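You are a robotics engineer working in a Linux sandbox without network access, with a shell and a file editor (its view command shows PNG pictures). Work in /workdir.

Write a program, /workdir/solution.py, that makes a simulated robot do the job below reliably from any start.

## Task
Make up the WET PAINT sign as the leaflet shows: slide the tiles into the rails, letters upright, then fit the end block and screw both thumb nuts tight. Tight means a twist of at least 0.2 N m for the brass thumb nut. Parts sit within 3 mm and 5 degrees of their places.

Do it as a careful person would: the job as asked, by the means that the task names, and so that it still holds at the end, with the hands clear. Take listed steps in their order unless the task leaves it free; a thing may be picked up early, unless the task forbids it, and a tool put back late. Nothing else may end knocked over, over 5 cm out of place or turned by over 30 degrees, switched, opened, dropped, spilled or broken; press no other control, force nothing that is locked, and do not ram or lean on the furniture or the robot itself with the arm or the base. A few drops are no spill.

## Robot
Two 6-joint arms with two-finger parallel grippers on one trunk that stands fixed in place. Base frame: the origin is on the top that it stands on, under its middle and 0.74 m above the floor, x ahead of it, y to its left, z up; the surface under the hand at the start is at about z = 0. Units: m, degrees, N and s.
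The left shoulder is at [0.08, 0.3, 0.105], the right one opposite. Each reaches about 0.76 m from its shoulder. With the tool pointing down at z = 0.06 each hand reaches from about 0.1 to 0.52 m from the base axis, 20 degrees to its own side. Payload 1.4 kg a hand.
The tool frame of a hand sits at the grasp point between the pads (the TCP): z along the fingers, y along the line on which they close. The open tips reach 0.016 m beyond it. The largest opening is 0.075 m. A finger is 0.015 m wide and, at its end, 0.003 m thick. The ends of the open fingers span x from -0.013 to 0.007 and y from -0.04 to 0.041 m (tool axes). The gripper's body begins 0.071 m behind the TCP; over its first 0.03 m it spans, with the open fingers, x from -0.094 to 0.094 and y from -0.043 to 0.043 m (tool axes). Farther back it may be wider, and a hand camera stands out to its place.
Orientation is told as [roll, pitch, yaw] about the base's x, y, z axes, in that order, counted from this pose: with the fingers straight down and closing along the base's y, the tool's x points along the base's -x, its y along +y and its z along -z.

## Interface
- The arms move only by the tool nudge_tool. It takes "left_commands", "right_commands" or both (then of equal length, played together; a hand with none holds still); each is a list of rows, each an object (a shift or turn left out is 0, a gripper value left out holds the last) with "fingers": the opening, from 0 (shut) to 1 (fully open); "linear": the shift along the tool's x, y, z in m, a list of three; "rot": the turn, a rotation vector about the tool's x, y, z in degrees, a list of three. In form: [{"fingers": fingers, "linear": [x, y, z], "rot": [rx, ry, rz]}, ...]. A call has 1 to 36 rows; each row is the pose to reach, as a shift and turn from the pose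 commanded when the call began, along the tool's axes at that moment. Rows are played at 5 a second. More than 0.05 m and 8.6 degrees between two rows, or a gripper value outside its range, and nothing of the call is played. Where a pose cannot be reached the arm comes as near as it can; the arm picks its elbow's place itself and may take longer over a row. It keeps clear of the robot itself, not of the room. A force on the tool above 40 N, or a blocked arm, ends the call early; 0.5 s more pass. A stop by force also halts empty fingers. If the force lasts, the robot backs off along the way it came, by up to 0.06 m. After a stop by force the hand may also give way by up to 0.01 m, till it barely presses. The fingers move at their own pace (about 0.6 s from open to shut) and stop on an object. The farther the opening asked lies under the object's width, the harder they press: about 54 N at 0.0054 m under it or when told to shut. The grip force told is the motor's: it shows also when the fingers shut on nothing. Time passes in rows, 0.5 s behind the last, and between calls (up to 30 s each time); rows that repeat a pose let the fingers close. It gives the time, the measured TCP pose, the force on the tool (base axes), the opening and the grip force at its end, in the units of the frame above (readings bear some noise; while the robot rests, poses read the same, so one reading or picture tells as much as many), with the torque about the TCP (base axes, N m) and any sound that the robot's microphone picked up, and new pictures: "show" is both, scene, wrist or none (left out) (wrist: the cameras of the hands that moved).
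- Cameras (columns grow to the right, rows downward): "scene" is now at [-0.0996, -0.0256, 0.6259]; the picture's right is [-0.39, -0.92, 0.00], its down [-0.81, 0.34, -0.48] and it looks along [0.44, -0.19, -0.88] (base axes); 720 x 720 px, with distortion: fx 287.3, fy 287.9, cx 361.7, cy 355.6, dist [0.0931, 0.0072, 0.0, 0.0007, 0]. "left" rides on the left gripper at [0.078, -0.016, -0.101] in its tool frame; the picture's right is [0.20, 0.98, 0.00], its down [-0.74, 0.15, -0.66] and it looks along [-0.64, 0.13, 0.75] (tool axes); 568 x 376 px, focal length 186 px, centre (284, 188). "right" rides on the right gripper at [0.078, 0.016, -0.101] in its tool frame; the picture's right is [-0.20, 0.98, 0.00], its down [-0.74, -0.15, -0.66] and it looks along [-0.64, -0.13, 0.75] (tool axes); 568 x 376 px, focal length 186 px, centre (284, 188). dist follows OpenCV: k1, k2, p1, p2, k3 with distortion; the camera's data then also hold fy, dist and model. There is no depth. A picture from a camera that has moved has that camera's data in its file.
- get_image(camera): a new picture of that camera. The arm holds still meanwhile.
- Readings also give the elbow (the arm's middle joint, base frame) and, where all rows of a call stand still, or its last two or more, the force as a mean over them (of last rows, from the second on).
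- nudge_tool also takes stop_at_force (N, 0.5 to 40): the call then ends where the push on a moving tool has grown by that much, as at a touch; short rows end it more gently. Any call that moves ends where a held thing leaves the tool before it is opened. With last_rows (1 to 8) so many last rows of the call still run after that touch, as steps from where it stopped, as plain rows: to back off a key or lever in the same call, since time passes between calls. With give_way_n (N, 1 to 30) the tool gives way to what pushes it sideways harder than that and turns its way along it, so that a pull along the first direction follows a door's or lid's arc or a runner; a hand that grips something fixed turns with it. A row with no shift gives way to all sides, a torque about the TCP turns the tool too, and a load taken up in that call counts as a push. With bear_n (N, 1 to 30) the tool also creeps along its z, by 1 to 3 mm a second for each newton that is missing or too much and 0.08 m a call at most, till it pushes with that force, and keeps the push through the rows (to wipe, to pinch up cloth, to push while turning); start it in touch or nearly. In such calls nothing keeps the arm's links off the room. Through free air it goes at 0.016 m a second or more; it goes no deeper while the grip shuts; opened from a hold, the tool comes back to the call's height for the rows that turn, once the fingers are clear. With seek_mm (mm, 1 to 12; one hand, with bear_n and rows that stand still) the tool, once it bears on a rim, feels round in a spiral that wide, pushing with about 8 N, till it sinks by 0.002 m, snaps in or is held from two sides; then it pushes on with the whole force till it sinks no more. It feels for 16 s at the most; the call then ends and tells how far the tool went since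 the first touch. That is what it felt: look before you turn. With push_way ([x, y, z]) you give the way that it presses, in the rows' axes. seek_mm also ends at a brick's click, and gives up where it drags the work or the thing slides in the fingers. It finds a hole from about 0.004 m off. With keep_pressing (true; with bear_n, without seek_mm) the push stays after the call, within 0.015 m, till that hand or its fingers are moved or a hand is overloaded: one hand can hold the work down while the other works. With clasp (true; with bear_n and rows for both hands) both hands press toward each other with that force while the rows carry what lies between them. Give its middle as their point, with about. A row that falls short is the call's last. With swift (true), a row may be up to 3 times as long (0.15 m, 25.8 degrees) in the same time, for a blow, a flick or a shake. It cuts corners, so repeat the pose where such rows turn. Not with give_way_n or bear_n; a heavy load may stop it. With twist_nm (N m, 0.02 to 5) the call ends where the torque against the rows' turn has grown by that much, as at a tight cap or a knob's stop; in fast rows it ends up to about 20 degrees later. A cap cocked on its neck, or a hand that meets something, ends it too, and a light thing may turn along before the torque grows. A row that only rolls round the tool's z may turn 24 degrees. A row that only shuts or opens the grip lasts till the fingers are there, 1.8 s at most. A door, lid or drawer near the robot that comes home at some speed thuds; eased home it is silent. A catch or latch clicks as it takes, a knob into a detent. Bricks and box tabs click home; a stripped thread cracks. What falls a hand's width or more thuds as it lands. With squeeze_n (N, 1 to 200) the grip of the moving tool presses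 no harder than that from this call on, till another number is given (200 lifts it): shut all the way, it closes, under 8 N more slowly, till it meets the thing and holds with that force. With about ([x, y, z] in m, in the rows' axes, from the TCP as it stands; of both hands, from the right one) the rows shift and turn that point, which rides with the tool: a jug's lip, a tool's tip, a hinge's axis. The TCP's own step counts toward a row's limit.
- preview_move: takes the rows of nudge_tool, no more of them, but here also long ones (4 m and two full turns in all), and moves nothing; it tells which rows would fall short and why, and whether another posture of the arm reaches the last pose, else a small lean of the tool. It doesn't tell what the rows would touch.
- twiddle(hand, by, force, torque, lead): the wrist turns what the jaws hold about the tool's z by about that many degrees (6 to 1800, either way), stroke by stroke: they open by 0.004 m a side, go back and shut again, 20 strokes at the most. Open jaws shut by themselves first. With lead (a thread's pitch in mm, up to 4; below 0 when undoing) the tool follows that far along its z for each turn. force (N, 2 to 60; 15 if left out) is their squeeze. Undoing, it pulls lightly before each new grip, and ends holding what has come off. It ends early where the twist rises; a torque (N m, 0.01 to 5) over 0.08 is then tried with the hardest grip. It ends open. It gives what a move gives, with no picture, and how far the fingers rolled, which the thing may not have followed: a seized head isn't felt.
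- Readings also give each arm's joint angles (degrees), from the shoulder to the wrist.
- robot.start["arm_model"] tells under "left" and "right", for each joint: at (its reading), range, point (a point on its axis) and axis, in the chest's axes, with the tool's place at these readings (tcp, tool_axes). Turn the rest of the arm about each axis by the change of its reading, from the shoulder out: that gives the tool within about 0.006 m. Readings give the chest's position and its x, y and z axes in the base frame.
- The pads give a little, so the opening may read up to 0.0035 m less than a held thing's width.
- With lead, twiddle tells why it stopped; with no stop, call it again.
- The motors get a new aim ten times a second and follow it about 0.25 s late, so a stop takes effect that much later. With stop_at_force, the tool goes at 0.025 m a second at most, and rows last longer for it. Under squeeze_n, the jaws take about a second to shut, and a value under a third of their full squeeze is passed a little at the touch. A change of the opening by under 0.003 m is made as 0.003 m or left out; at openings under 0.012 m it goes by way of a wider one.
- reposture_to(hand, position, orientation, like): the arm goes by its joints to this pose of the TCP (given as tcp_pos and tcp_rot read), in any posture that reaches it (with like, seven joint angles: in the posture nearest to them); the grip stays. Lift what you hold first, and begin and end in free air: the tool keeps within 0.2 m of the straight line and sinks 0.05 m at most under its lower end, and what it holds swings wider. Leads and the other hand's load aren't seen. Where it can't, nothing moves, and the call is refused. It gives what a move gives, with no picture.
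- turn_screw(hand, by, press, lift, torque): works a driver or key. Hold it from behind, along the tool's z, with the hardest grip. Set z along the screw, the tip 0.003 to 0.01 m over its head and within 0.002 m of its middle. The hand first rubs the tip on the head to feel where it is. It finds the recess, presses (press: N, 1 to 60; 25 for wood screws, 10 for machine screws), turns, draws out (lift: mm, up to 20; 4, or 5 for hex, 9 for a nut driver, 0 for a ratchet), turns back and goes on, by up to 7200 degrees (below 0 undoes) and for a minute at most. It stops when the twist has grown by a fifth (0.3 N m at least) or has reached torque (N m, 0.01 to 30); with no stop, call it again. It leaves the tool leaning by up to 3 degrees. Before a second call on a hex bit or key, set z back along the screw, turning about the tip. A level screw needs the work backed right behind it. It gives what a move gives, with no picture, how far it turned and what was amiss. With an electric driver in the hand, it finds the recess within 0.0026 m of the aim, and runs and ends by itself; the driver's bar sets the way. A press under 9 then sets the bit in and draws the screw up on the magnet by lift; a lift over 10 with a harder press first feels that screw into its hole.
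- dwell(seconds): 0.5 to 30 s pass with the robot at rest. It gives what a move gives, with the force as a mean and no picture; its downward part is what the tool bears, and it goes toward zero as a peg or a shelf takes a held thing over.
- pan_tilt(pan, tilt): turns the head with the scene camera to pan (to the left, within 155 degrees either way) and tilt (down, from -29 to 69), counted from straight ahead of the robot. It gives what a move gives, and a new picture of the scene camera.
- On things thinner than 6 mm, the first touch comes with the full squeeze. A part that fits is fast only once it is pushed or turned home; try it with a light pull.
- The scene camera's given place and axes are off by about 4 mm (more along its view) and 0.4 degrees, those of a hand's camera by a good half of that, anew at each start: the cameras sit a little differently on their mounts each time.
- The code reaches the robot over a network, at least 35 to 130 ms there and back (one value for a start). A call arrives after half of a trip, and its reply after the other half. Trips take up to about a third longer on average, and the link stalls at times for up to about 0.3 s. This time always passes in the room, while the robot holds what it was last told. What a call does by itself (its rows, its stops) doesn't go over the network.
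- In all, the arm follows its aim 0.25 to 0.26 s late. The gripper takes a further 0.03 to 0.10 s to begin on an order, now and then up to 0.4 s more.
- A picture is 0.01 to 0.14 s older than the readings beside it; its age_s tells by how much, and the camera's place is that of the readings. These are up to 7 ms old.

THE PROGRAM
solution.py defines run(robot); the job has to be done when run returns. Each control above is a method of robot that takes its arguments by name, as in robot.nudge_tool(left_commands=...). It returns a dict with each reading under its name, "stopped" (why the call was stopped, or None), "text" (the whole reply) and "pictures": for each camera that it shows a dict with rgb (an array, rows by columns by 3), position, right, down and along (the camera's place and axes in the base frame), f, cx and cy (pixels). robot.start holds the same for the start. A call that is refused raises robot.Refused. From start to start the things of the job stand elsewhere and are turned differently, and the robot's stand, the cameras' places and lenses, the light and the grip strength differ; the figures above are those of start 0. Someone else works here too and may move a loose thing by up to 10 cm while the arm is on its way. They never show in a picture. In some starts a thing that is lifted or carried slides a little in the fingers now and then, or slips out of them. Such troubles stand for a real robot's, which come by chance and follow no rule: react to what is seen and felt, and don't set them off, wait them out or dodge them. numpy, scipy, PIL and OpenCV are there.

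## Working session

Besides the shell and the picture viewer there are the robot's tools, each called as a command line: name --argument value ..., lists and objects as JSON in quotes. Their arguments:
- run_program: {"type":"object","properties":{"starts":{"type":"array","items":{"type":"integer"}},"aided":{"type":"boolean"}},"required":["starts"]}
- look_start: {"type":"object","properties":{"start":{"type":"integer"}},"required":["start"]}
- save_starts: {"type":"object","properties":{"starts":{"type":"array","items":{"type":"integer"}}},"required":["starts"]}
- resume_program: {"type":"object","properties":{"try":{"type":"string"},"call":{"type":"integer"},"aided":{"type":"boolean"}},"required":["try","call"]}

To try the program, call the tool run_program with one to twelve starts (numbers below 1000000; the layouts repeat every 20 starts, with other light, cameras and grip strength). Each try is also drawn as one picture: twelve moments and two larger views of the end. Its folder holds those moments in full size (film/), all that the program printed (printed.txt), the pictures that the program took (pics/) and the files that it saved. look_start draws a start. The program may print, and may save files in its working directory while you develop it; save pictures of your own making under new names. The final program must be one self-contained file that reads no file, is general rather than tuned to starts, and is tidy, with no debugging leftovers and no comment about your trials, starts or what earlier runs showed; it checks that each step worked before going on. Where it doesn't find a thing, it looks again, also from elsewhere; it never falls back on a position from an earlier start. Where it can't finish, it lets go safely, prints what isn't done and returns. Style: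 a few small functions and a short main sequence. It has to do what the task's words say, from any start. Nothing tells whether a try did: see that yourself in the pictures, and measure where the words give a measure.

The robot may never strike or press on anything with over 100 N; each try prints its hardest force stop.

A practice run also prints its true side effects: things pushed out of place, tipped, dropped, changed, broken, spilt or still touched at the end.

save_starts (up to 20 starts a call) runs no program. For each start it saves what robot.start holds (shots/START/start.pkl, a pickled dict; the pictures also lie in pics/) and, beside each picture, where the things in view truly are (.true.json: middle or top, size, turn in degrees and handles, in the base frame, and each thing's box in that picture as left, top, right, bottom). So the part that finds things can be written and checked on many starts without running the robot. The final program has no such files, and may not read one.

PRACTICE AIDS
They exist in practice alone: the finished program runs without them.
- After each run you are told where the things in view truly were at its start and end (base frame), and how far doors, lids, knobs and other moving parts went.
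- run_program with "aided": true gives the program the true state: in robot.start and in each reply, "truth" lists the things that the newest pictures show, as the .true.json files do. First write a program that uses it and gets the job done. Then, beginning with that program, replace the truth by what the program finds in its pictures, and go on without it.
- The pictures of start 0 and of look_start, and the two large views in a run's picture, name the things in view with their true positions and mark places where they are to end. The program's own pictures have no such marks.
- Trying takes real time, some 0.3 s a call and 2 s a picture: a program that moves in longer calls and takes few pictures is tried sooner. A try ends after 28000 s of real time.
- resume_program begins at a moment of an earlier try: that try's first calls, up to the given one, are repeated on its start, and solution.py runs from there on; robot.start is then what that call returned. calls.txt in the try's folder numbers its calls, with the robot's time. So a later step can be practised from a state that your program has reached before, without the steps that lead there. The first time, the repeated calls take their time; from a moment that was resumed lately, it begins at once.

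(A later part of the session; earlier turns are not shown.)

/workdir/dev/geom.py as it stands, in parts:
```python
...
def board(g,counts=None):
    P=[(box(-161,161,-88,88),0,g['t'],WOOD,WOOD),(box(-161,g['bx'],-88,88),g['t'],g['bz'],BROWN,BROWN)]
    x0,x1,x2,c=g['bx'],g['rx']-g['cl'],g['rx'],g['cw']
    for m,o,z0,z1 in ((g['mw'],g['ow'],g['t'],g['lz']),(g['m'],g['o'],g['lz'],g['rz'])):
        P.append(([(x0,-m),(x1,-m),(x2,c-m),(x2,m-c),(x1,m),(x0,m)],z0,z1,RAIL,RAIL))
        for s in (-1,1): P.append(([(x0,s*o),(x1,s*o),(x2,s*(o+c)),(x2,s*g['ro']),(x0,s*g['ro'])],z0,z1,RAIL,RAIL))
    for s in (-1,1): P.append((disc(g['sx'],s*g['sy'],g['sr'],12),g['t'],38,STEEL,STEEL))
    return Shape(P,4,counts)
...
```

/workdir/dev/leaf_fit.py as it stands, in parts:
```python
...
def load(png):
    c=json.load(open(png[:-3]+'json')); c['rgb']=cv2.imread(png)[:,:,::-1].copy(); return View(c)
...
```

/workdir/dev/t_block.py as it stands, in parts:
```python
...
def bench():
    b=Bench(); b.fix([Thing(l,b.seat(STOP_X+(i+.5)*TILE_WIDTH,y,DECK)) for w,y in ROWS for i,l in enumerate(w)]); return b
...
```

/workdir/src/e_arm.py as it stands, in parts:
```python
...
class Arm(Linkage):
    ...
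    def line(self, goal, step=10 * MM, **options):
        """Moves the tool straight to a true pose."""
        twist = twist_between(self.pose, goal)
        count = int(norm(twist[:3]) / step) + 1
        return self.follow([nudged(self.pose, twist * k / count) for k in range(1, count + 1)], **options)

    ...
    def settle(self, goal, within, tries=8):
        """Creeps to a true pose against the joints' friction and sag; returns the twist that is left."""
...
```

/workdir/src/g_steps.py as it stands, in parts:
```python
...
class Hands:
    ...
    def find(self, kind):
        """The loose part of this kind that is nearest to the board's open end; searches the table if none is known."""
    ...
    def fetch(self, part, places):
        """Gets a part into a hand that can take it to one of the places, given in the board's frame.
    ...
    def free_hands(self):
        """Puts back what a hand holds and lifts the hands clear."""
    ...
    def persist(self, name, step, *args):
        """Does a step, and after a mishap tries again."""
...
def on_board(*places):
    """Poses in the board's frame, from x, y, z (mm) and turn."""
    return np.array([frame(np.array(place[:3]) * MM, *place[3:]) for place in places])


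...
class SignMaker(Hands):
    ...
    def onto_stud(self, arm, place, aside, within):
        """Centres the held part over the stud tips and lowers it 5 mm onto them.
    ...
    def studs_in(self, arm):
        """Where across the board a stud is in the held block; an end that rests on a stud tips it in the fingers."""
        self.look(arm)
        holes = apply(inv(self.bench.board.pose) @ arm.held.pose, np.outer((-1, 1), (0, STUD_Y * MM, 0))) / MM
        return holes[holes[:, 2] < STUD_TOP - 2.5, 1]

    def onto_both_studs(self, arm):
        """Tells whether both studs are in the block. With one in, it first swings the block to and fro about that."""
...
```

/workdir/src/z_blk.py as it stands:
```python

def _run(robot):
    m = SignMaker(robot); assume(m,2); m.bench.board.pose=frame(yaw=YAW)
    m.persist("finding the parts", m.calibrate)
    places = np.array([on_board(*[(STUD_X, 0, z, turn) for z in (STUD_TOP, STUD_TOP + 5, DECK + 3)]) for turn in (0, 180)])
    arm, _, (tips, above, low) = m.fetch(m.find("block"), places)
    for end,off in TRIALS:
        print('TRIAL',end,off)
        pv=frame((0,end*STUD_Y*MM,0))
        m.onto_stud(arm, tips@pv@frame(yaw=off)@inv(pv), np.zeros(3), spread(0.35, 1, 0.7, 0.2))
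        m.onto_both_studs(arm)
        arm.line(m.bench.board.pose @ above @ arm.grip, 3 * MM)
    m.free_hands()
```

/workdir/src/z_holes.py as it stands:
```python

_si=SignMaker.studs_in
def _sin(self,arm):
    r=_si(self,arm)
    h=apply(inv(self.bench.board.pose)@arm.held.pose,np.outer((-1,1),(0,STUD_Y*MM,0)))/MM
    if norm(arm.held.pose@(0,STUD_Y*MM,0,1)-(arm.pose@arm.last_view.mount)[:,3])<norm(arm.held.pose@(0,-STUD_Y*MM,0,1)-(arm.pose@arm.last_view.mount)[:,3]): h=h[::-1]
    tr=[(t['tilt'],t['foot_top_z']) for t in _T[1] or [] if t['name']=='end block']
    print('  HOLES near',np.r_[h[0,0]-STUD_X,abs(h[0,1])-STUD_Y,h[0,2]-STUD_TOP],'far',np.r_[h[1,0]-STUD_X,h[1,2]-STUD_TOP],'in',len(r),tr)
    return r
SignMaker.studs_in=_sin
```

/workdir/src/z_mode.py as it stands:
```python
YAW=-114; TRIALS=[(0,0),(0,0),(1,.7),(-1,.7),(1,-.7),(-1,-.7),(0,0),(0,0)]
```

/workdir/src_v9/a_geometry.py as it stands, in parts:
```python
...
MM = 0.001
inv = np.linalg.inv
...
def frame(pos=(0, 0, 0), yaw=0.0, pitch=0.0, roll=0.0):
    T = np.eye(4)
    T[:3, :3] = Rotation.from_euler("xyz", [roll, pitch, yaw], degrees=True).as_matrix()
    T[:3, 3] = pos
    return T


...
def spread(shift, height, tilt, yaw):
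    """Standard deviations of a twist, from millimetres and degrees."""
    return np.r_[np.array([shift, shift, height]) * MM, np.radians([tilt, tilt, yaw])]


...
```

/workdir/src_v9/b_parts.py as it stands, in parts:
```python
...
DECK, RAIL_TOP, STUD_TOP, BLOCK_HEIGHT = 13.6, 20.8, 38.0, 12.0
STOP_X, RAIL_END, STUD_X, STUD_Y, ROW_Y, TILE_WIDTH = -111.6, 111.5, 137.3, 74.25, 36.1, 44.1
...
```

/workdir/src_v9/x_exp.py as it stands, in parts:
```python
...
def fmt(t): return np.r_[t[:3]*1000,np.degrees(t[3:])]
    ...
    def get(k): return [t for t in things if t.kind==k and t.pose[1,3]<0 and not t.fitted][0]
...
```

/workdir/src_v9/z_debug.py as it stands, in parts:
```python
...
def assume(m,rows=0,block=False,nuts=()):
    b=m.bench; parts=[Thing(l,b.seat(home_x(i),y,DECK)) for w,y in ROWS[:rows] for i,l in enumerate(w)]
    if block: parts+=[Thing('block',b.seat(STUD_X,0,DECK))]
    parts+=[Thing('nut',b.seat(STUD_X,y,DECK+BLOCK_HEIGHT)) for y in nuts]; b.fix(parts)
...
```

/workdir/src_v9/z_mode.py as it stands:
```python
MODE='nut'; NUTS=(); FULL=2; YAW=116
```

```bash
cd /workdir && cat src/e_arm.py
```

```text
# ---------------------------------------------------------------- the arms

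DOWN = np.diag([-1.0, 1, -1, 1])
JOINTS = [0, 1, 3, 4, 5, 6]
FULL_OPENING, FINGER_TIP, CARRY_HEIGHT = 75 * MM, 16 * MM, 70 * MM
SHOULDER_OUT, UPPER_ARM, FOREARM, WRIST_LINK, FOREARM_SET = 0.02, 0.264, 0.2523, 0.0741, np.radians(13.74)
POSTS = np.array([(0.1, 0.3), (0, 0), (0.1, -0.3)])
WRIST_IN_TOOL, LEAST_ELBOW = np.array([-0.044, 0, -0.1663, 1]), np.radians(29)
HAND_OUTLINE = np.array([*itertools.product((-90, 0, 90), (-45, 45), [-71]), (0, -35, 12), (0, 35, 12)]) * MM
SWING_RADIUS = 0.25


def hand_solids(tool_in_camera, opening):
    """What the gripper may hide from its own camera."""
    parts = [[(x, y, z) for x in (-40, 22) for y in (-48, 48) for z in (-69, -170)]]
    for side in (-1, 1):
        rings = (((-7, 9.5), (-1, 3), 18), ((-15, 10), (-1, 5), 9), ((-64, 14), (-1, 27), -70))
        parts.append([(x, side * (opening / 2 / MM + y), z) for xs, ys, z in rings for x in xs for y in ys])
    return [(hull_planes(apply(tool_in_camera, np.array(part) * MM)), HAND, HAND) for part in parts]


def cramping(tools, things):
    """The cost of bringing the hand close to the things, for any array of tool poses."""
    gaps = [clearance(tools[..., :3, :] @ (*point, 1), things) for point in HAND_OUTLINE]
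    return (np.maximum(22 - np.min(gaps, axis=0) / MM, 0) / 5) ** 2


class Linkage:
    """The geometry of one arm, and the errors of its readings as its camera has measured them.

    The errors are the offsets of the six joints, a twist of the arm's foot and a twist of its flange.
    rest is what they leave unexplained at the place of the last picture.
    """

    def __init__(self, start, hand):
        model, chest = start["arm_model"][hand], np.array(start["chest position"])
        self.hand, self.inward = hand, 1 if hand == "right" else -1
        self.zero, self.limits = np.radians(model["at"])[JOINTS], np.radians(model["range"])[JOINTS]
        self.limits[2, 0] = LEAST_ELBOW
        self.points, self.axes = np.array(model["point"])[JOINTS] + chest, np.array(model["axis"])[JOINTS]
        self.axes /= norm(self.axes, axis=1, keepdims=True)
        self.tool = frame(np.array(model["tcp"]) + chest)
        self.tool[:3, :3] = rotation(model["tool_axes"])
        self.base, self.obstacles = self.points[0, :2], []
        self.forget()

    def forget(self):
        """Drops what has been measured; returns the covariance of the errors, which are least in the arm's middle."""
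        self.errors, self.rest, self.rest_at = np.zeros(18), np.zeros(6), np.zeros(3)
        mix = np.eye(18)
        mix[6:9] -= self.slopes(self.posture(self.around(0, 0.31, 0.1)), np.eye(4))[:3]
        mix[6:9, 6:9] = np.eye(3)
        offsets = np.radians([0.8, 1.2, 1.2, 4, 2, 2])
        return mix @ independent(offsets, spread(4, 4, 1, 0.4), spread(1.5, 1.5, 0.6, 0.6)) @ mix.T

    def correct(self, change):
        self.errors = self.errors + change

    def forward(self, joints):
        """Tool pose and Jacobian at these joint angles."""
        T, points, axes = np.eye(4), np.zeros((6, 3)), np.zeros((6, 3))
        for k, R in enumerate(Rotation.from_rotvec(self.axes * (joints - self.zero)[:, None]).as_matrix()):
            points[k], axes[k] = apply(T, self.points[k]), T[:3, :3] @ self.axes[k]
            T[:3, 3], T[:3, :3] = points[k] - T[:3, :3] @ R @ self.points[k], T[:3, :3] @ R
        T = T @ self.tool
        return T, np.vstack([np.cross(axes, T[:3, 3] - points).T, axes.T])

    def posture(self, T):
        """Rough joint angles for any array of tool poses; the elbow stays straight where they are too far."""
        x, y, z = np.moveaxis(T[..., :3, :] @ WRIST_IN_TOOL - (*self.base, self.points[1, 2]), -1, 0)
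        swing = np.arctan2(y, x)
        cos, sin = np.cos(swing)[..., None], np.sin(swing)[..., None]
        ahead, aside = cos * T[..., 0, :3] + sin * T[..., 1, :3], cos * T[..., 1, :3] - sin * T[..., 0, :3]
        dip = np.arctan2(-T[..., 2, 2], ahead[..., 2])
        out, up = np.hypot(x, y) - SHOULDER_OUT - WRIST_LINK * np.cos(dip), z + WRIST_LINK * np.sin(dip)
        stretch = (out ** 2 + up ** 2 - UPPER_ARM ** 2 - FOREARM ** 2) / (2 * UPPER_ARM * FOREARM)
        bend = np.arccos(np.clip(stretch, -1, 1))
        upper = np.arctan2(up, out) + np.arctan2(FOREARM * np.sin(bend), UPPER_ARM + FOREARM * np.cos(bend))
        tip, roll = np.arcsin(aside[..., 2]), np.arctan2(aside[..., 0], aside[..., 1])
        return np.stack([self.inward * swing, np.pi / 2 - upper, bend + FOREARM_SET, dip + upper - bend - FOREARM_SET,
                         np.pi / 2 - self.inward * tip, self.inward * roll], -1)

    def inverse(self, T):
        """Exact joint angles for one tool pose."""
        joints = self.posture(T)
        for _ in range(4):
            there, J = self.forward(joints)
            joints = joints + np.linalg.solve(J.T @ J + 1e-6 * np.eye(6), J.T @ twist_between(there, T))
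            joints[2] = max(joints[2], FOREARM_SET + 0.1)
        return joints

    def ends(self, errors):
        """The errors of foot and flange as poses."""
        foot = frame((*self.base, 0))
        return nudged(foot, errors[6:12]) @ inv(foot), nudged(np.eye(4), errors[12:])

    def modelled(self, joints, errors):
        foot, flange = self.ends(errors)
        return foot @ self.forward(joints + errors[:6])[0] @ flange

    def slopes(self, joints, mount):
        """How the errors twist something that rides on the tool."""
        T, *others = (self.modelled(joints, self.errors + step) @ mount for step in 1e-6 * np.eye(19, 18, -1))
        return np.array([twist_between(T, other) for other in others]).T / 1e-6

    def rest_near(self, T):
        return self.rest * np.exp(-(norm(T[:3, 3] - self.rest_at) / 0.2) ** 2)

    def truly(self, joints):
        """The true pose of the tool where the motors read these angles."""
        T = self.modelled(joints, self.errors)
        return nudged(T, self.rest_near(T))

    def solve(self, T):
        """The angles that the motors read where the tool truly is at T."""
        foot, flange = self.ends(self.errors)
        return self.inverse(inv(foot) @ nudged(T, -self.rest_near(T)) @ inv(flange)) - self.errors[:6]

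    def angles(self, T):
        """The same, roughly, for any array of true poses."""
        foot, flange = self.ends(self.errors)
        return self.posture(inv(foot) @ T @ inv(flange)) - self.errors[:6]

    def room(self, T):
        """Degrees left to the nearest end of a joint at these true poses."""
        joints = self.angles(T)
        return np.degrees(np.minimum(joints - self.limits[:, 0], self.limits[:, 1] - joints).min(-1))

    def strain(self, T):
        """How hard true poses are for the arm: 0 in easy reach, infinite out of it."""
        room, near_mast = self.room(T), np.maximum(np.degrees(self.angles(T)[..., 0]) - 60, 0)
        near_foot = np.maximum(0.18 - norm(T[..., :2, 3] - self.base, axis=-1), 0)
        cost = (np.maximum(14 - room, 0) / 4) ** 2 + (near_mast / 10) ** 2 + (near_foot / 0.04) ** 2
        return np.where(room > 2.5, cost + cramping(T, self.obstacles), np.inf)

    def leaned(self, T):
        """T, or T leaned about the finger tips as far as the arm's reach asks."""
        swing = self.inward * self.posture(T)[0]
        for lean in np.radians(np.arange(0, 50, 2)):
            turned = nudged(T, lean * np.array([0, 0, 0, np.sin(swing), -np.cos(swing), 0]))
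            turned[:3, 3] += FINGER_TIP * (T[:3, 2] - turned[:3, 2])
            if self.room(turned) > 2:
                return turned
        return T

    def around(self, swing, radius, height, roll=0):
        """An upright tool pose, with the wrist at this radius from the arm's base, swung toward the mast."""
        wrist = frame((*self.base, height), self.inward * swing) @ frame((radius, 0, 0), roll) @ DOWN
        return self.leaned(wrist @ frame((-WRIST_IN_TOOL[0], 0, 0)))

    def gate(self, T):
        """A pose near T from which the hand can swing and roll clear of mast, shoulder and leaflet."""
        swing, radius = np.degrees(self.posture(T)[0]), norm((T @ WRIST_IN_TOOL)[:2] - self.base)
        now, clear = (frame((*self.base, 0), self.inward * angle) for angle in (swing, min(swing, 55)))
        return self.leaned(clear @ frame((SWING_RADIUS - radius, 0, 0)) @ inv(now) @ T)


class Arm(Linkage):
    """One arm, moved in true poses. held is the part in its hand, grip the tool's pose in that part's frame."""

    def __init__(self, robot, hand):
        super().__init__(robot.start, hand)
        self.robot, self.parked, self.barred = robot, False, False
        self.held = self.grip = self.came_from = None
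        self.take(robot.start)
        self.aim, self.lens, self.lens_support = self.read, np.eye(4), 0

    def take(self, reply):
        """Notes a reply's readings."""
        roll, pitch, yaw = reply[self.hand + "_tcp_rot"]
        self.readings = reply[self.hand + "_joint angles"]
        self.read = frame(reply[self.hand + "_tcp_pos"], yaw, pitch, roll) @ DOWN
        self.opening, self.twist = reply[self.hand + "_grip_width"], reply[self.hand + "_wrist_torque"][2]
        self.joints = self.inverse(self.read)
        self.carry()

    def carry(self):
        self.pose = self.truly(self.joints)
        if self.held:
            self.held.pose = self.pose @ inv(self.grip)

    def seen_at(self, tool):
        """Notes the true pose of the tool that a picture has shown."""
        self.rest, self.rest_at = twist_between(self.modelled(self.joints, self.errors), tool), tool[:3, 3]
        self.carry()

    def commands(self, aims, opening=None):
        """The rows that lead through these poses; their turn counts on past half a revolution."""
        rows, last = [], np.zeros(3)
        fingers = {} if opening is None else {"fingers": float(min(opening / FULL_OPENING, 1))}
        for aim in aims:
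            shift, turn = np.split(twist_between(np.eye(4), inv(self.aim) @ aim), 2)
            last = min(turn, turn * (1 - 2 * np.pi / max(norm(turn), 1e-9)), key=lambda way: norm(way - last))
            rows.append({"linear": shift.tolist(), "rot": np.degrees(last).tolist(), **fingers})
        return {self.hand + "_commands": rows}

    def play(self, aims, opening=None, **options):
        """Commands a list of poses, as read. Tells whether a twist stopped them; any other stop is Trouble."""
        for first in range(0, len(aims), 36):
            part = aims[first:first + 36]
            reply = self.robot.nudge_tool(**self.commands(part, opening), **options)
            self.take(reply)
            self.barred = "out of reach" in reply["text"]
            self.aim = self.read if reply["stopped"] or self.barred else part[-1]
            if self.held and self.opening < self.held.shape.size[0] - 6 * MM:
                self.held = None
                raise Trouble(f"a part slipped out of the {self.hand} hand")
            if reply["stopped"] and "twist_nm" in options and "torque grew" in reply["stopped"]:
                return True
            if reply["stopped"]:
                raise Trouble(reply["stopped"])
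        return False

    def resync(self):
        """Commands the aim once more as a pose in the base frame, since stops shift the pose that rows count from."""
        turns = Rotation.from_matrix((self.aim @ DOWN)[:3, :3]).as_euler("xyz", degrees=True)
        with contextlib.suppress(self.robot.Refused):
            self.take(self.robot.reposture_to(hand=self.hand, position=self.aim[:3, 3].tolist(),
                                              orientation=turns.tolist(), like=self.readings))

    def follow(self, goals, step=30 * MM, turn=5.5, **options):
        """Goes through true poses, the joints turning evenly between them and the height changing evenly too."""
        aims, last = [], self.joints
        for goal in goals:
            joints = self.solve(goal)
            way = np.array([self.forward(q)[0] for q in np.linspace(last, joints, 7)])
            steps = np.reshape([twist_between(a, b) for a, b in zip(way, way[1:])], (6, 2, 3))
            count = int(6 * (norm(steps, axis=2) / (step, np.radians(turn))).max()) + 1
            for share in np.arange(1, count + 1) / count:
                aims.append(self.forward(last + (joints - last) * share)[0])
                aims[-1][2, 3] = way[0, 2, 3] + (way[-1, 2, 3] - way[0, 2, 3]) * share
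            last = joints
        return self.play(aims, **options)

    def line(self, goal, step=10 * MM, **options):
        """Moves the tool straight to a true pose."""
        twist = twist_between(self.pose, goal)
        count = int(norm(twist[:3]) / step) + 1
        return self.follow([nudged(self.pose, twist * k / count) for k in range(1, count + 1)], **options)

    def rise(self, height):
        """Lifts the hand; where the robot bars that, next to the arm's own foot, it first slides outward."""
        outward = self.read[:2, 3] - self.base
        if norm(outward) < 0.16 and self.short_rows([self.leaned(raised(self.pose, height))]):
            self.line(frame((*outward / norm(outward) * 25 * MM, 4 * MM)) @ self.pose)
        self.line(self.leaned(raised(self.pose, height)))
        self.resync()

    def settle(self, goal, within, tries=8):
        """Creeps to a true pose against the joints' friction and sag; returns the twist that is left."""
        for _ in range(tries):
            if (abs(twist_between(self.pose, goal)) <= within).all():
                break
            short = twist_between(self.read, self.forward(self.solve(goal))[0])
            lead = twist_between(self.read, self.aim) + 0.9 * short
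            self.play([nudged(self.read, np.clip(lead, -spread(7, 6, 2.5, 2.5), spread(7, 16, 2.5, 2.5)))])
        return twist_between(self.pose, goal)

    def arrive(self, goal, within, tries=8, step=10 * MM):
        """Goes straight to a true pose that nothing should bar, and settles there."""
        self.line(goal, step)
        self.settle(goal, within, tries)
        short = self.settle(goal, spread(3, 2.5, 4, 4), 4)
        if norm(short[:2]) > 5 * MM or short[2] < -3 * MM:
            raise Trouble(f"the {self.hand} hand does not get to its place")

    def fingers(self, opening):
        self.play([self.aim], opening)

    def travel(self, goal, **options):
        """Goes over everything on the table to a true pose."""
        start = self.around(0, SWING_RADIUS, 0.16) if self.parked else self.pose
        start, end = (self.leaned(raised(T, max(CARRY_HEIGHT - T[2, 3], 0))) for T in (start, goal))
        way = [self.around(-100, SWING_RADIUS, 0.16)] if self.parked else []
        near = abs(self.posture(start) - self.posture(end)).max() < np.radians(20)
        way += [start] + ([] if near else [self.gate(T) for T in (start, end)]) + [end, goal]
        self.parked = False
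        self.follow(way, **options)

    def park(self):
        """Swings out to the side, clear of the other arm and of the scene camera's view."""
        if not self.parked:
            start = self.leaned(raised(self.pose, max(CARRY_HEIGHT - self.pose[2, 3], 0)))
            swing = min(np.degrees(self.joints[0]), 55)
            self.follow([start, self.gate(start), self.around(swing, SWING_RADIUS, 0.16),
                         self.around(-100, SWING_RADIUS, 0.16), self.around(-100, 0.31, 0.16)])
            self.fingers(FULL_OPENING)
            self.resync()
            self.parked = True

    def short_rows(self, poses):
        """The numbers of those true poses, taken in turn, that the robot says it would not reach."""
        text = self.robot.preview_move(**self.commands([self.forward(self.solve(T))[0] for T in poses]))["text"]
        return [int(row) for row in re.findall(r"\d+", text.split("(")[0])]

    def can(self, poses, opening, margin):
        """Whether the robot itself is out of the way at these true poses, even this much nearer to its posts."""
        if abs(self.opening - opening) > 5 * MM:
            self.fingers(opening)
        swings = np.linspace(min(np.degrees(self.joints[0]), 55), min(np.degrees(self.posture(poses[0])[0]), 55), 4)
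        way = [self.around(swing, 0.3, 0.1) for swing in swings] + [self.gate(poses[0])]
        tested = [frame((*margin * gap / norm(gap), 0)) @ T
                  for T in poses for gap in sorted(POSTS - T[:2, 3], key=norm)[:2]]
        return all(row <= len(way) for row in self.short_rows(way + tested))

    def find_lens(self, view):
        """Measures from the open fingers how the camera sits against its given place; the clearest picture counts."""
        given, fingers = view.pose, [Thing("fingers", self.read)]
        fit(view, fingers, fingers, independent(spread(2.5, 3, 0.25, 0.25), EXACT), (10, 6, 4, 3, 2, 2))
        support = view.support(fingers, fingers)
        if support > self.lens_support:
            self.lens, self.lens_support = inv(given) @ view.pose, support
        view.pose = given

    def view(self):
        """A new picture from the hand's camera, placed where the camera is believed to be."""
        view = View(self.robot.get_image(camera=self.hand)["pictures"][self.hand])
        if self.opening > FULL_OPENING - 0.3 * MM:
            self.find_lens(view)
        view.mount, self.rest = inv(self.read) @ view.pose @ self.lens, np.zeros(6)
        self.carry()
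        view.pose, view.solids = self.pose @ view.mount, hand_solids(inv(view.mount), self.opening)
        return view


# ---------------------------------------------------------------- learning from the hand cameras

LEAST_SUPPORT = {kind: 0.45 if "nut" in kind else 0.55 for kind in SHAPES}
LEAST_SUPPORT.update(board=0.36, block=0.4, back=0.4, blank=0.3, I=0.42)
JITTER, DRIFT = spread(1.2, 1, 0.25, 0.25), spread(0.3, 0.05, 0.03, 0.15)


def shows(view, thing, things):
    """Whether a thing's outline lies on the picture's edges. The parts on the board count for the edges they hide."""
    riders = [part for part in things if thing.kind == "board" and part.pose[2, 3] > 10 * MM]
    return any(view.support([thing] + more, things) > LEAST_SUPPORT[thing.kind] for more in ([], riders))


def match_view(view, things, wanted, prior, effort):
    """Fits camera and things to a picture; returns whether the wanted thing (or any) shows, and the covariance."""
    expected = [mover.pose for mover in [view] + things]
    if effort or np.degrees(np.diag(prior)[3:6].max() ** 0.5) > 1:
        line_up(view, things, prior[:6, :6])
    if effort == 2 and wanted and wanted.kind in STOCK:
        score, pose = best_match(view, wanted.kind, wanted.pose[:3, 3], 35 * MM)
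        wanted.pose = like(wanted, pose) if score > 0.55 else wanted.pose
    fit(view, things, things, prior, (8, 5, 3, 2), expected)
    unseen = [thing for thing in things if not shows(view, thing, things)]
    cov = fit(view, things, things, prior, (2,), expected, unseen)
    return (wanted not in unseen if wanted else view.support(things, things) > 0.55), cov


class Belief:
    """A Kalman filter over the errors of both arms and the poses of the things."""

    def __init__(self, arms):
        self.arms, self.cov = arms, block_diag(*[arm.forget() for arm in arms])
        for arm in arms:
            arm.carry()
        self.drop_things()

    def drop_things(self):
        self.rows = {arm: np.arange(18) + 18 * k for k, arm in enumerate(self.arms)}
        self.cov = self.cov[:36, :36]

    def expect(self, arm, view, things, jitter):
        """How the twists of camera and things hang on the filter's state, and their covariance."""
        for thing in things:
            if thing not in self.rows:
                self.rows[thing], self.cov = np.arange(6) + len(self.cov), np.pad(self.cov, (0, 6))
            self.cov[self.rows[thing], self.rows[thing]] += thing.doubt ** 2
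            thing.doubt = DRIFT
        picks = np.eye(len(self.cov))
        camera = arm.slopes(arm.joints, view.mount) @ picks[self.rows[arm]]
        A = np.vstack([camera] + [picks[self.rows[thing]] for thing in things])
        return A, A @ self.cov @ A.T + independent(jitter, np.zeros(6 * len(things)))

    def update(self, A, prior, twists, cov):
        gain = self.cov @ A.T @ inv(prior)
        change = gain @ twists
        self.cov = self.cov - gain @ (prior - cov) @ gain.T
        self.cov = (self.cov + self.cov.T) / 2 + np.diag((0.1 * change) ** 2)
        for owner, rows in self.rows.items():
            owner.correct(change[rows])

    def measure(self, arm, view, things, wanted, effort):
        """Learns from a picture if it shows the wanted thing (or any, with none); effort widens the search."""
        if wanted and effort:
            wanted.doubt = spread(8, 3, 6, 4) if effort == 2 and wanted.kind in STOCK else level(4 * effort, 2 * effort)
        A, prior = self.expect(arm, view, things, JITTER * (1 + 2 * effort))
        movers = [view] + things
        expected = [mover.pose for mover in movers]
        good, cov = match_view(view, things, wanted, prior, effort)
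        tool = view.pose @ inv(view.mount)
        twists = np.concatenate([twist_between(T, mover.pose) for mover, T in zip(movers, expected)])
        for mover, T in zip(movers, expected):
            mover.pose = T
        if good:
            self.update(A, prior, twists, cov)
            view.pose = tool @ view.mount
            arm.seen_at(tool)
        return good
```

```bash
cd /workdir && ./mk.sh z_debug.py z_holes.py z_mode.py z_blk.py && cat src/z_debug.py && cat tmp/q.sh tmp/s.sh
```

```text
1798 solution.py


# ---- development only
import pickle, traceback, time as _time
np.set_printoptions(precision=1,suppress=True,linewidth=220)
_N=[0]; _T=[0,None]; _CALLS=[]
def fmt(t): return np.r_[t[:3]*1000,np.degrees(t[3:])]
def overlay(view,things,scenery,sc=2):
    im=cv2.resize(view.rgb[:,:,::-1].astype(np.uint8),None,fx=sc,fy=sc,interpolation=cv2.INTER_CUBIC)
    for t in things:
        idx,tg,n,st,_=view.edges(t,scenery,2); px=view.project(apply(t.pose,t.shape.points[idx])); off=((tg-px)*n).sum(1)
        for p,o,s in zip(px,off,st):
            x,y=((p+.5)*sc-.5).round().astype(int); im[y:y+2,x:x+2]=(0,255,0) if abs(o)<1.2 and s>.15 else (255,0,255)
    return im
class _Robot:
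    def __init__(s,r): s._r=r; s.start=r.start; s.Refused=r.Refused; s.calls=0
    def __getattr__(s,name):
        def call(**k):
            r=getattr(s._r,name)(**k); s.calls+=1; _T[0]=r.get('time',_T[0]); _T[1]=r.get('truth',_T[1]); _T[2:]=[s.calls]
            if name=='nudge_tool' and (r['stopped'] and 'torque grew' not in r['stopped'] or 'out of reach' in r['text']): print('   !! call',s.calls,[l.replace('approached as far as the arm can','').replace('the arm would meet ','')[:200] for l in r['text'].split('\n') if 'stopped' in l or 'out of reach' in l])
            if name=='nudge_tool':
                odd=[l[:200] for l in r['text'].split('\n') if not re.match(r'(time|left.|right.|chest|head pan|$)',l) and 'stopped' not in l and 'out of reach' not in l and 'stops so far' not in l]
                if odd: print('   !! odd',s.calls,odd)
                _CALLS.append((s.calls,k,r['text']))
            if 'twist_nm' in k: print('   stroke twist',r['left_wrist_torque' if 'left_commands' in k else 'right_wrist_torque'][2])
            snd=[l for l in r['text'].split('\n') if 'sound' in l or 'heard' in l or 'thud' in l or 'crack' in l]
            if snd: print('   !! sound',s.calls,snd)
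            return r
        return call
_view=Arm.view
def _v(self):
    self.last_view=_view(self); return self.last_view
Arm.view=_v
_look=Hands.look
def _l(self,arm,wanted=None):
    p0=arm.pose; g0=arm.grip; _N[0]+=1; ok='FAIL'
    try:
        r=_look(self,arm,wanted); ok=''; return r
    finally:
        v=arm.last_view; near=[t for t in self.bench.things if t is not arm.held]
        sup=[(t,v.support([t],near)) for t in near]
        im=overlay(v,near,near); h=''
        if arm.held:
            v.solids=v.solids[:3]; h=' held %s %.2f'%(fmt(twist_between(inv(g0),inv(arm.grip))),v.support([arm.held],near+[arm.held]) or 0)
            im2=overlay(v,[arm.held],near+[arm.held]); m=(im2[...,1]==255)&(im2[...,0]==0)|(im2[...,1]==0)&(im2[...,0]==255); im[m]=im2[m]
        print(' L%d c%d %s %s%s'%(_N[0],_T[2],arm.hand[0],ok,fmt(twist_between(p0,arm.pose))),' '.join('%s%s:%.2f'%('>'*(t is wanted),t.kind,s) for t,s in sup if (t is wanted or 0<s<.55 and t.kind!='tray'))+h+''.join(' @%s'%np.array(self.bench.place_of(t)) for t in [arm.held]+self.bench.loose+self.bench.fitted[-1:] if t and (t.kind in('nut','block') or t is wanted) and abs(self.bench.place_of(t)[0]-120)<45 and abs(self.bench.place_of(t)[1])<80))
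        cv2.imwrite('o%03d.jpg'%_N[0],im,[1,80])
Hands.look=_l
_pm=plan_move
def plan_move(arms,things,part,places,chance):
    c=_T[2]; arm,grip,op,goal=_pm(arms,things,part,places,chance)
    print(' plan',part.kind,(part.pose[:3,3]*1000).round(),arm.hand,'turn %.0f lean %.0f op %.0f'%(yaw_of(grip@DOWN),tilt_of(grip@DOWN),op*1000),goal if np.ndim(goal)==0 else 'relay %s %.0f'%((goal[:2,3]*1000).round(),yaw_of(goal)),'calls',_T[2]-c)
    return arm,grip,op,goal
_ps=Hands.persist
def _p(self,name,step,*a):
    print('==',name,'t=%.0f call %s'%(_T[0],_T[2:]))
    r=_ps(self,name,step,*a)
    return r
Hands.persist=_p
_sv=Bench.survey
def _s(self,view):
    _N[0]+=1
    try: _sv(self,view)
    finally:
        print(' S%d'%_N[0],' '.join('%s%s:%.2f'%(t.kind,(t.pose[:3,3]*1000).round().astype(int).tolist() if t.kind in('board','nut','block') or t.doubt[2]>MM else '',view.support([t],self.things) or 0) for t in self.things))
        cv2.imwrite('o%03d.jpg'%_N[0],overlay(view,self.things,self.things)[240:1000],[1,85])
Bench.survey=_s
_pst=SignMaker.plan_strokes
def _pp(self,y):
    arm,grip,arc=_pst(self,y); print(' strokes',arm.hand,'lean %.0f'%tilt_of(grip@DOWN),arc[[0,-1]]); return arm,grip,arc
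SignMaker.plan_strokes=_pp
_wr=SignMaker.wring
def _w(self,arm,e):
    m=_wr(self,arm,e); print('  wring %.2f/%.2f'%(m,e)); return m
SignMaker.wring=_w
_st=Arm.settle
def _se(self,goal,within,tries=8):
    c=_T[2]; m=_st(self,goal,within,tries)
    if (abs(m)>within).any(): print('   settle left',fmt(m),_T[2]-c)
    return m
Arm.settle=_se
_cal=Hands.calibrate
def _c(self):
    _cal(self)
    for a in self.arms: print(' cal',a.hand,np.degrees(a.errors[:6]),fmt(a.errors[6:12]),'lens',fmt(twist_between(np.eye(4),a.lens)),'%.2f'%a.lens_support)
Hands.calibrate=_c
_ms=Belief.measure
def _m(self,arm,view,things,wanted,effort):
    if effort: print('   effort',effort)
    return _ms(self,arm,view,things,wanted,effort)
Belief.measure=_m
_run=run
def run(robot):
    with open('out.txt','w') as f, contextlib.redirect_stdout(f):
        t0=_time.time(); _T[2:]=[0]
        try: _run(_Robot(robot))
        except Exception: traceback.print_exc(file=f)
        pickle.dump(_CALLS,open('calls.pkl','wb'))
        print('END t=%.0f calls %d real %.0f'%(_T[0],_T[2],_time.time()-t0))
def assume(m,rows=0,block=False,nuts=()):
    b=m.bench; parts=[Thing(l,b.seat(home_x(i),y,DECK)) for w,y in ROWS[:rows] for i,l in enumerate(w)]
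    if block: parts+=[Thing('block',b.seat(STUD_X,0,DECK))]
    parts+=[Thing('nut',b.seat(STUD_X,y,DECK+BLOCK_HEIGHT)) for y in nuts]; b.fix(parts)
def verbose(robot):
    can=Arm.can
    def c(self,poses,op,mg):
        pm=robot._r.preview_move; txt=[]
        class P:
            def preview_move(s,**k): r=pm(**k); txt.append(r['text']); return r
        old=self.robot; self.robot=P(); ok=can(self,poses,op,mg); self.robot=old
        print(self.hand[0],ok,np.degrees(self.angles(poses[-1])).round().astype(int),(poses[-1][:3,3]*1000).round().astype(int),re.sub(r'(, \d+)+(, \d+)',r'..\2',txt[0])[27:150].replace('\n','|')); return ok
    Arm.can=c
#!/bin/bash
# very short log
for r in "$@"; do /workdir/tmp/s.sh $r | grep -v '^ L' | grep -v "^ plan .* calls [0-9]\{1,2\}$" | grep -v '^ S[0-9]* \|^ cal \|^== \|^ plan block\|effort\|^The sign' | python3 -c "
import sys,re,numpy as np
for l in sys.stdin:
    l=l.rstrip()
    if 'settle left' in l:
        v=np.array(re.search(r'\[(.*)\]',l).group(1).split(),float)
        if abs(v[:3]).max()<2.2 and abs(v[3:]).max()<2: continue
    if l.startswith((' strokes','  wring')): print(l.strip().replace('strokes','|'),end=' '); continue
    print(l[:150])
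"; done
#!/bin/bash
# short log: everything but the plain looks
for r in "$@"; do for d in runs/$r*; do echo "#### $d"; grep -vE '^ L[0-9]+ c[0-9]+ . \[[^]]*\] (>[A-Za-z*]+:[01]\.[0-9]+)?( held \[[^]]*\] [01]\.[0-9]+)?( @\[[^]]*\])*$' $d/out.txt | grep -vE '^ plan .* (0|relay.*) calls [0-9]$|^== tile|stroke twist' | cut -c1-200; done; done
```

resume_program --try "063_start712" --call 465 --aided true

```text
start 712: the program ran to its end; ended at 1064 s after 229 calls; force stops 0; side effects: none; picture: runs/067_start712/film.png
truly, at the start (base frame, m): railed sign board middle [0.357, -0.235, 0.019], turned -114.0 degrees; diamond tile middle [0.447, 0.086, 0.011], turned -96.0 degrees; letter w tile middle [0.442, -0.481, 0.011], turned -91.0 degrees; letter e tile middle [0.371, 0.185, 0.011], turned -96.0 degrees; letter t tile middle [0.276, 0.105, 0.011], turned -96.0 degrees; diamond tile middle [0.355, -0.555, 0.011], turned -91.0 degrees; letter p tile middle [0.286, 0.195, 0.011], turned -96.0 degrees; letter a tile middle [0.441, -0.556, 0.011], turned -91.0 degrees; letter i tile middle [0.457, 0.175, 0.011], turned -96.0 degrees; letter n tile middle [0.361, 0.096, 0.011], turned -96.0 degrees; letter t tile middle [0.356, -0.48, 0.011], turned -91.0 degrees; end block middle [0.384, -0.632, 0.01], turned -91.0 degrees; brass thumb nut middle [0.289, -0.488, 0.011], turned 160.0 degrees; brass thumb nut middle [0.107, -0.448, 0.007], turned 60.0 degrees; end block tray middle [0.355, -0.558, 0.007], turned -91.0 degrees; tile tray middle [0.366, 0.14, 0.007], turned -96.0 degrees
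truly, at the end (base frame, m): railed sign board middle [0.357, -0.235, 0.019], turned -114.0 degrees; diamond tile middle [0.354, -0.33, 0.021], turned -115.0 degrees; letter w tile middle [0.409, -0.209, 0.021], turned -115.0 degrees; letter e tile middle [0.391, -0.249, 0.021], turned -115.0 degrees; letter t tile middle [0.289, -0.3, 0.021], turned -114.0 degrees; diamond tile middle [0.427, -0.169, 0.021], turned -114.0 degrees; letter p tile middle [0.361, -0.14, 0.021], turned -114.0 degrees; letter a tile middle [0.343, -0.18, 0.021], turned -114.0 degrees; letter i tile middle [0.325, -0.22, 0.021], turned -114.0 degrees; letter n tile middle [0.307, -0.26, 0.021], turned -114.0 degrees; letter t tile middle [0.372, -0.289, 0.021], turned -115.0 degrees; end block middle [0.386, -0.631, 0.01], turned -91.0 degrees; brass thumb nut middle [0.289, -0.488, 0.011], turned 160.0 degrees; brass thumb nut middle [0.107, -0.448, 0.007], turned 60.0 degrees; end block tray middle [0.355, -0.558, 0.007], turned -91.0 degrees; orange t-shirt middle [0.297, -0.84, 0.035], its own corners (two of the hem, then the upper outer ends) [[0.216, -0.835, 0.002], [0.292, -0.817, 0.001], [0.313, -0.938, 0.001], [0.236, -0.767, 0.003]], the middle of its top edge [0.389, -0.893, 0.002], 17% lying open
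```

```bash
cd /workdir && cat runs/067_start712/out.txt | cut -c1-220
```

```text
== finding the parts t=0 call [0]
 S1 board[346, -240, 0]:0.92 tray:0.50 tray:0.43 nut[276, -488, 4]:0.70 block[369, -632, 4]:0.92
 L2 c9 l [-1.9  9.9  1.7  3.7  2.  -1.7] >board:0.90 block:0.14
 L3 c11 l [-0.  -2.4 -0.2  0.6 -0.6 -0.2] 
 L4 c13 l [-0.6 -0.3 -0.1 -0.1  0.1 -0.2] 
 L5 c19 r [-9.6  0.7 -0.7 -0.2 -0.9  0.4] >board:0.98
 L6 c21 r [ 1.9 -1.2 -1.2 -0.1 -0.1  0.2] 
 L7 c23 r [-4.4  0.3 -2.1  0.6 -0.2  0.3] 
 cal left [ 0.7  0.3  0.2  3.2  1.1 -0.9] [10.6  2.8  0.9  0.5 -0.1 -0.2] lens [-0.2  2.5 -0.4  0.  -0.1 -0.3] 0.95
 cal right [-0.4  0.9 -0.2 -1.2  0.  -0.8] [-13.6   1.9   1.2   0.1  -0.4  -0.1] lens [0. 0. 0. 0. 0. 0.] 0.00
 plan block [ 371. -637.    4.] right turn 90 lean 8 op 56 0 calls 4
 L8 c33 r [ 0.5  0.2  0.5  0.7 -0.3  0.2] >block:0.76
 L9 c35 r [-0.5 -0.4 -0.1 -0.  -0.  -0. ] >block:0.76
   settle left [-0.2  0.5 -2.3  0.3  0.1 -0. ] 4
TRIAL 0 0
 L10 c47 r [-0.5  0.3 -0.8 -0.   0.2 -0.2] >board:0.99 held [ 0.2 -2.1 -1.4  0.4  0.7  0.7] 0.74 @[139.2  -4.2  49.5  -1.1] @[139.2  -4.2  49.5  -1.1]
 L11 c49 r [ 0.4 -0.  -0.2 -0.  -0.   0. ] >board:0.98 held [ 0.1 -0.3  0.2  0.1 -0.1  0. ] 0.81 @[137.6  -0.4  41.7  -0.3] @[137.6  -0.4  41.7  -0.3]
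 L12 c51 r [ 0.2  0.7  0.2 -0.   0.   0.2] >board:0.99 held [-0.2 -0.6 -0.4  0.2  0.6  0.2] 0.79 @[137.2   0.2  40.4  -0.1] @[137.2   0.2  40.4  -0.1]
   settle left [-0.5  0.3  0.1  0.   0.1 -0. ] 5
 L13 c58 r [ 0.1 -0.4  0.2  0.  -0.  -0. ]  held [ 1.7  0.7  0.1  0.4  5.7 -0.5] 0.76 @[137.   -0.8  32.7   0.4] @[137.   -0.8  32.7   0.4]
  HOLES near [0.2 0.4 1.9] far [ -0.8 -12.5] in 1 [(5, [0.025, 0.051])]
 L14 c60 r [ 0.   0.2 -0.2  0.  -0.  -0. ]  held [-0.2 -0.5  0.7 -0.3  0.5 -0.2] 0.72 @[136.5  -1.3  28.6  -0.1] @[136.5  -1.3  28.6  -0.1]
  HOLES near [-0.9  0.8 -1.1] far [ -0.7 -17.7] in 1 [(6, [0.019, 0.05])]
TRIAL 0 0
 L15 c64 r [-0.5 -0.4 -0.2  0.1  0.1 -0.1] >board:0.99 held [ 0.1  0.1 -0.1  0.1  0.1 -0. ] 0.83 @[137.9  -2.6  46.4  -0.2] @[137.9  -2.6  46.4  -0.2]
 L16 c66 r [-0.1 -0.2 -0.1  0.  -0.  -0. ] >board:0.98 held [-0.   0.  -0.2 -0.   0.  -0.1] 0.82 @[137.2  -1.7  40.5  -0.2] @[137.2  -1.7  40.5  -0.2]
 L17 c68 r [ 0.2  0.4  0.  -0.  -0.   0.1] >board:0.97 held [ 0.2 -0.1 -0.1  0.1  0.   0. ] 0.82 @[137.   -0.4  40.3   0.2] @[137.   -0.4  40.3   0.2]
   settle left [-0.4 -0.2 -4.7  0.2  0.3 -0.1] 5
 L18 c78 r [-0.1 -0.4  0.4 -0.1 -0.  -0. ]  held [ 0.  -0.   0.2 -0.1  1.   0. ] 0.80 @[137.5   0.5  38.    0.1] @[137.5   0.5  38.    0.1]
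  HOLES near [ 0.3 -0.6  0.7] far [ 0.1 -0.8] in 0 [(0, [0.038, 0.05])]
TRIAL 1 0.7
 L19 c82 r [-0.1  0.1 -0.6  0.1  0.1 -0. ] >board:0.99 held [-0.   0.  -0.3 -0.2  0.   0. ] 0.82 @[137.9  -1.6  47.7   0.4] @[137.9  -1.6  47.7   0.4]
 L20 c84 r [ 0.2  0.5  0.2 -0.  -0.   0.1] >board:0.98 held [-0.2  0.  -0.2  0.   0.2  0.2] 0.82 @[137.7  -1.4  41.7   0.4] @[137.7  -1.4  41.7   0.4]
 L21 c91 r [ 0.   0.3  0.2 -0.1 -0.   0.1] >board:0.98 held [ 0.3 -0.1  0.6  0.  -0.1 -0.2] 0.82 @[138.3  -0.4  38.6   0.9] @[138.3  -0.4  38.6   0.9]
 L22 c98 r [0.1 0.  0.  0.  0.  0. ]  held [ 0.5 -0.5  0.5 -0.1  3.1 -0.6] 0.69 @[138.8   0.1  32.6   1.3] @[138.8   0.1  32.6   1.3]
  HOLES near [ 3.2 -0.2 -1.5] far [-0.2 -9.3] in 1 [(3, [0.029, 0.051])]
 L23 c100 r [-0.1 -0.  -0.3  0.1 -0.  -0.1]  held [ 0.1  0.6 -1.1  0.   1.8  0.3] 0.73 @[136.5  -1.   28.9   0. ] @[136.5  -1.   28.9   0. ]
  HOLES near [-0.7  0.7 -2.7] far [ -0.9 -15.5] in 2 [(5, [0.021, 0.049])]
TRIAL -1 0.7
 L24 c104 r [-0.1 -0.7 -0.  -0.   0.  -0.1] >board:0.99 held [ 0.3  0.2 -0.2 -0.2  0.2  0.3] 0.77 @[137.8  -3.5  47.    0.5] @[137.8  -3.5  47.    0.5]
 L25 c106 r [ 0.1 -0.1  0.1 -0.  -0.  -0. ] >board:0.98 held [ 0.1 -0.1 -0.2  0.   0.1  0. ] 0.77 @[137.3  -1.1  42.1   0.5] @[137.3  -1.1  42.1   0.5]
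 L26 c111 r [ 0.  -0.1 -0.   0.1 -0.   0. ] >board:0.98 held [-0.   0.2 -0.2 -0.  -0.   0.1] 0.78 @[136.1   0.   38.9   0.8] @[136.1   0.   38.9   0.8]
   settle left [-0.9  0.4 -4.8  0.1  0.3  0.1] 5
 L27 c117 r [ 0.2  0.3  0.2 -0.  -0.   0.1]  held [ 0.1  0.   0.1 -0.   0.7 -0.2] 0.78 @[136.    1.3  37.9   0.9] @[136.    1.3  37.9   0.9]
  HOLES near [-0.2 -1.3  0.3] far [-2.4 -0.5] in 0 [(0, [0.038, 0.05])]
TRIAL 1 -0.7
 L28 c121 r [-0.4 -0.5 -0.3  0.   0.  -0.1] >board:0.97 held [-0.  -0.3  0.2 -0.1 -0.   0.1] 0.79 @[137.8  -2.4  46.6  -0.6] @[137.8  -2.4  46.6  -0.6]
 L29 c123 r [-0.2  0.2  0.2  0.  -0.   0. ] >board:0.97 held [-0.4  0.   0.5 -0.2 -0.  -0. ] 0.78 @[136.7  -1.   41.6  -0.6] @[136.7  -1.   41.6  -0.6]
 L30 c129 r [ 0.5  0.5 -0.4 -0.   0.1  0.2] >board:0.97 held [ 0.4 -0.  -0.5  0.   0.  -0. ] 0.76 @[136.   -0.4  39.9  -0.7] @[136.   -0.4  39.9  -0.7]
   settle left [-1.3  0.5 -4.3  0.2  0.4 -0. ] 5
 L31 c138 r [ 0.1  0.2  0.5 -0.  -0.1  0. ]  held [ 0.1 -0.1  0.1  0.   0.8 -0. ] 0.76 @[136.1   1.5  37.7  -0.6] @[136.1   1.5  37.7  -0.6]
  HOLES near [-1.9 -1.5  0. ] far [-0.4 -0.6] in 0 [(0, [0.038, 0.05])]
TRIAL -1 -0.7
 L32 c142 r [-0.3 -0.1 -0.4  0.   0.  -0. ] >board:0.99 held [-0.2  0.3 -0.2  0.1  0.  -0. ] 0.77 @[138.   -2.4  46.9  -0.4] @[138.   -2.4  46.9  -0.4]
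 L33 c144 r [ 0.   0.1 -0.1 -0.1  0.   0. ] >board:0.98 held [ 0.1 -0.  -0.3 -0.   0.1  0.1] 0.79 @[138.5  -2.1  40.4  -0.8] @[138.5  -2.1  40.4  -0.8]
   settle left [-0.7  0.6 -1.  -0.   0.1  0.2] 12
 L34 c157 r [-0.2 -0.7  0.2  0.1 -0.  -0.2] >board:0.97 held [ 0.3  0.8  0.2  0.1 -0.1 -0.2] 0.74 @[138.4   0.9  40.3  -0.9] @[138.4   0.9  40.3  -0.9]
   settle left [ 0.1 -0.8 -0.  -0.  -0.1 -0.1] 12
   settle left [-0.3 -0.1 -4.3  0.1  0.3  0. ] 5
 L35 c175 r [ 0.2  0.2  0.2  0.  -0.   0.1]  held [-0.2 -0.5 -0.4  0.2  0.8  0.1] 0.77 @[138.2   0.5  38.   -0.8] @[138.2   0.5  38.   -0.8]
  HOLES near [-0.2 -0.5  0.6] far [ 2.  -0.5] in 0 [(0, [0.038, 0.05])]
TRIAL 0 0
 L36 c179 r [-0.1 -0.1 -0.3 -0.   0.  -0.1] >board:0.98 held [ 0.1 -0.2  0.1 -0.  -0.   0.1] 0.79 @[138.9  -3.1  45.5  -0.3] @[138.9  -3.1  45.5  -0.3]
 L37 c181 r [-0.1 -0.1  0.2 -0.  -0.   0. ] >board:0.98 held [-0.1  0.3  0.1 -0.1  0.1  0.1] 0.80 @[138.2  -1.9  41.3  -0. ] @[138.2  -1.9  41.3  -0. ]
 L38 c187 r [ 0.1  0.1 -0.1  0.  -0.   0. ] >board:0.98 held [ 0.1 -0.3  0.4  0.  -0.2 -0.1] 0.80 @[137.6  -0.2  38.6   0. ] @[137.6  -0.2  38.6   0. ]
   settle left [-0.2  0.3 -3.9  0.1  0.  -0. ] 5
 L39 c193 r [-0.1  0.3  0.5 -0.  -0.   0. ]  held [ 0.1 -0.  -0.  -0.   0.8 -0. ] 0.77 @[137.3  -0.   37.4   0.1] @[137.3  -0.   37.4   0.1]
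  HOLES near [0.1 0.  0.3] far [-0.  -1.4] in 0 [(0, [0.037, 0.05])]
TRIAL 0 0
 L40 c197 r [-0.1 -0.4 -0.7  0.   0.  -0. ] >board:0.99 held [ 0.1  0.2 -0.5  0.   0.1  0. ] 0.81 @[137.7  -2.7  46.3   0.1] @[137.7  -2.7  46.3   0.1]
 L41 c199 r [0.1 0.2 0.2 0.  0.  0. ] >board:0.98 held [-0.1 -0.4  0.4  0.1 -0.1 -0.1] 0.78 @[137.6  -2.   40.1   0.1] @[137.6  -2.   40.1   0.1]
 L42 c209 r [ 0.1 -0.  -0.1 -0.   0.   0. ] >board:0.99 held [-0.1 -0.1  0.  -0.2 -0.   0. ] 0.76 @[137.1   0.5  39.4   0. ] @[137.1   0.5  39.4   0. ]
   settle left [-0.2 -0.5  0.7 -0.  -0.1 -0.1] 5
 L43 c217 r [ 0.2  0.8  0.   0.  -0.   0.2]  held [ 0.1 -0.3 -0.3 -0.   0.6  0.1] 0.76 @[136.2  -0.5  32.5   0.1] @[136.2  -0.5  32.5   0.1]
  HOLES near [-1.   0.5 -4.6] far [-1.3 -6.4] in 2 [(0, [0.032, 0.045])]
 L44 c222 r [-0.3 -0.3  0.8 -0.   0.1  0. ]  held [-0.   0.3  0.1 -0.1 -0.2 -0.2] 0.86
END t=1064 calls 229 real 212
```

```bash
cd /workdir && cat > src/z_blk.py <<'EOF'

def _run(robot):
    m = SignMaker(robot); assume(m,2); m.bench.board.pose=frame(yaw=YAW)
    m.persist("finding the parts", m.calibrate)
    places = np.array([on_board(*[(STUD_X, 0, z, turn) for z in (STUD_TOP, STUD_TOP + 5, DECK + 3)]) for turn in (0, 180)])
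    arm, _, (tips, above, low) = m.fetch(m.find("block"), places)
    for end,off in TRIALS:
        print('TRIAL',end,off)
        pv=frame((0,end*STUD_Y*MM,0))
        m.onto_stud(arm, tips@pv@frame(yaw=off)@inv(pv), np.zeros(3), spread(0.35, 1, 0.7, 0.2))
        if m.onto_both_studs(arm):
            arm.line(m.bench.board.pose @ low @ arm.grip, 3 * MM)
            print('  LOW', fmt(arm.settle(m.bench.board.pose @ low @ arm.grip, spread(3, 2.5, 4, 4), 3)))
            m.studs_in(arm)
        arm.line(m.bench.board.pose @ above @ arm.grip, 3 * MM)
        print('  BOARD',[(t['middle'],t.get('turn'),t['tilt']) for t in _T[1] or [] if 'board' in t['name']])
    m.free_hands()
EOF
python3 - <<'EOF'
import json,glob
f=sorted(glob.glob('/workdir/shots/*/pics/*.true.json'))[0]
print(json.load(open(f))[0] if isinstance(json.load(open(f)),list) else list(json.load(open(f)).items())[0])
EOF
grep -n "reposture\|get_image" runs/063_start710/calls.txt | sed -n 1,3p; for r in 060_start600 061_start613 061_start619; do grep -H "== the end block" runs/$r/out.txt; grep "^ S1" runs/$r/out.txt | cut -c1-60; done
```

```text
('time_s', 0.0)
3:3 8.3 s reposture_to
6:6 16.5 s reposture_to
9:9 32.3 s get_image
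runs/060_start600/out.txt:== the end block t=715 call [430]
 S1 board[299, -220, 0]:0.94 tray:0.82 tray:0.68 A:0.96 *:0.
runs/061_start613/out.txt:== the end block t=843 call [486]
 S1 board[347, -92, 0]:0.91 tray:0.81 tray:0.80 A:0.85 *:0.9
runs/061_start619/out.txt:== the end block t=711 call [404]
 S1 board[273, -27, 0]:0.59 tray:0.93 tray:0.78 A:0.99 *:0.9
```

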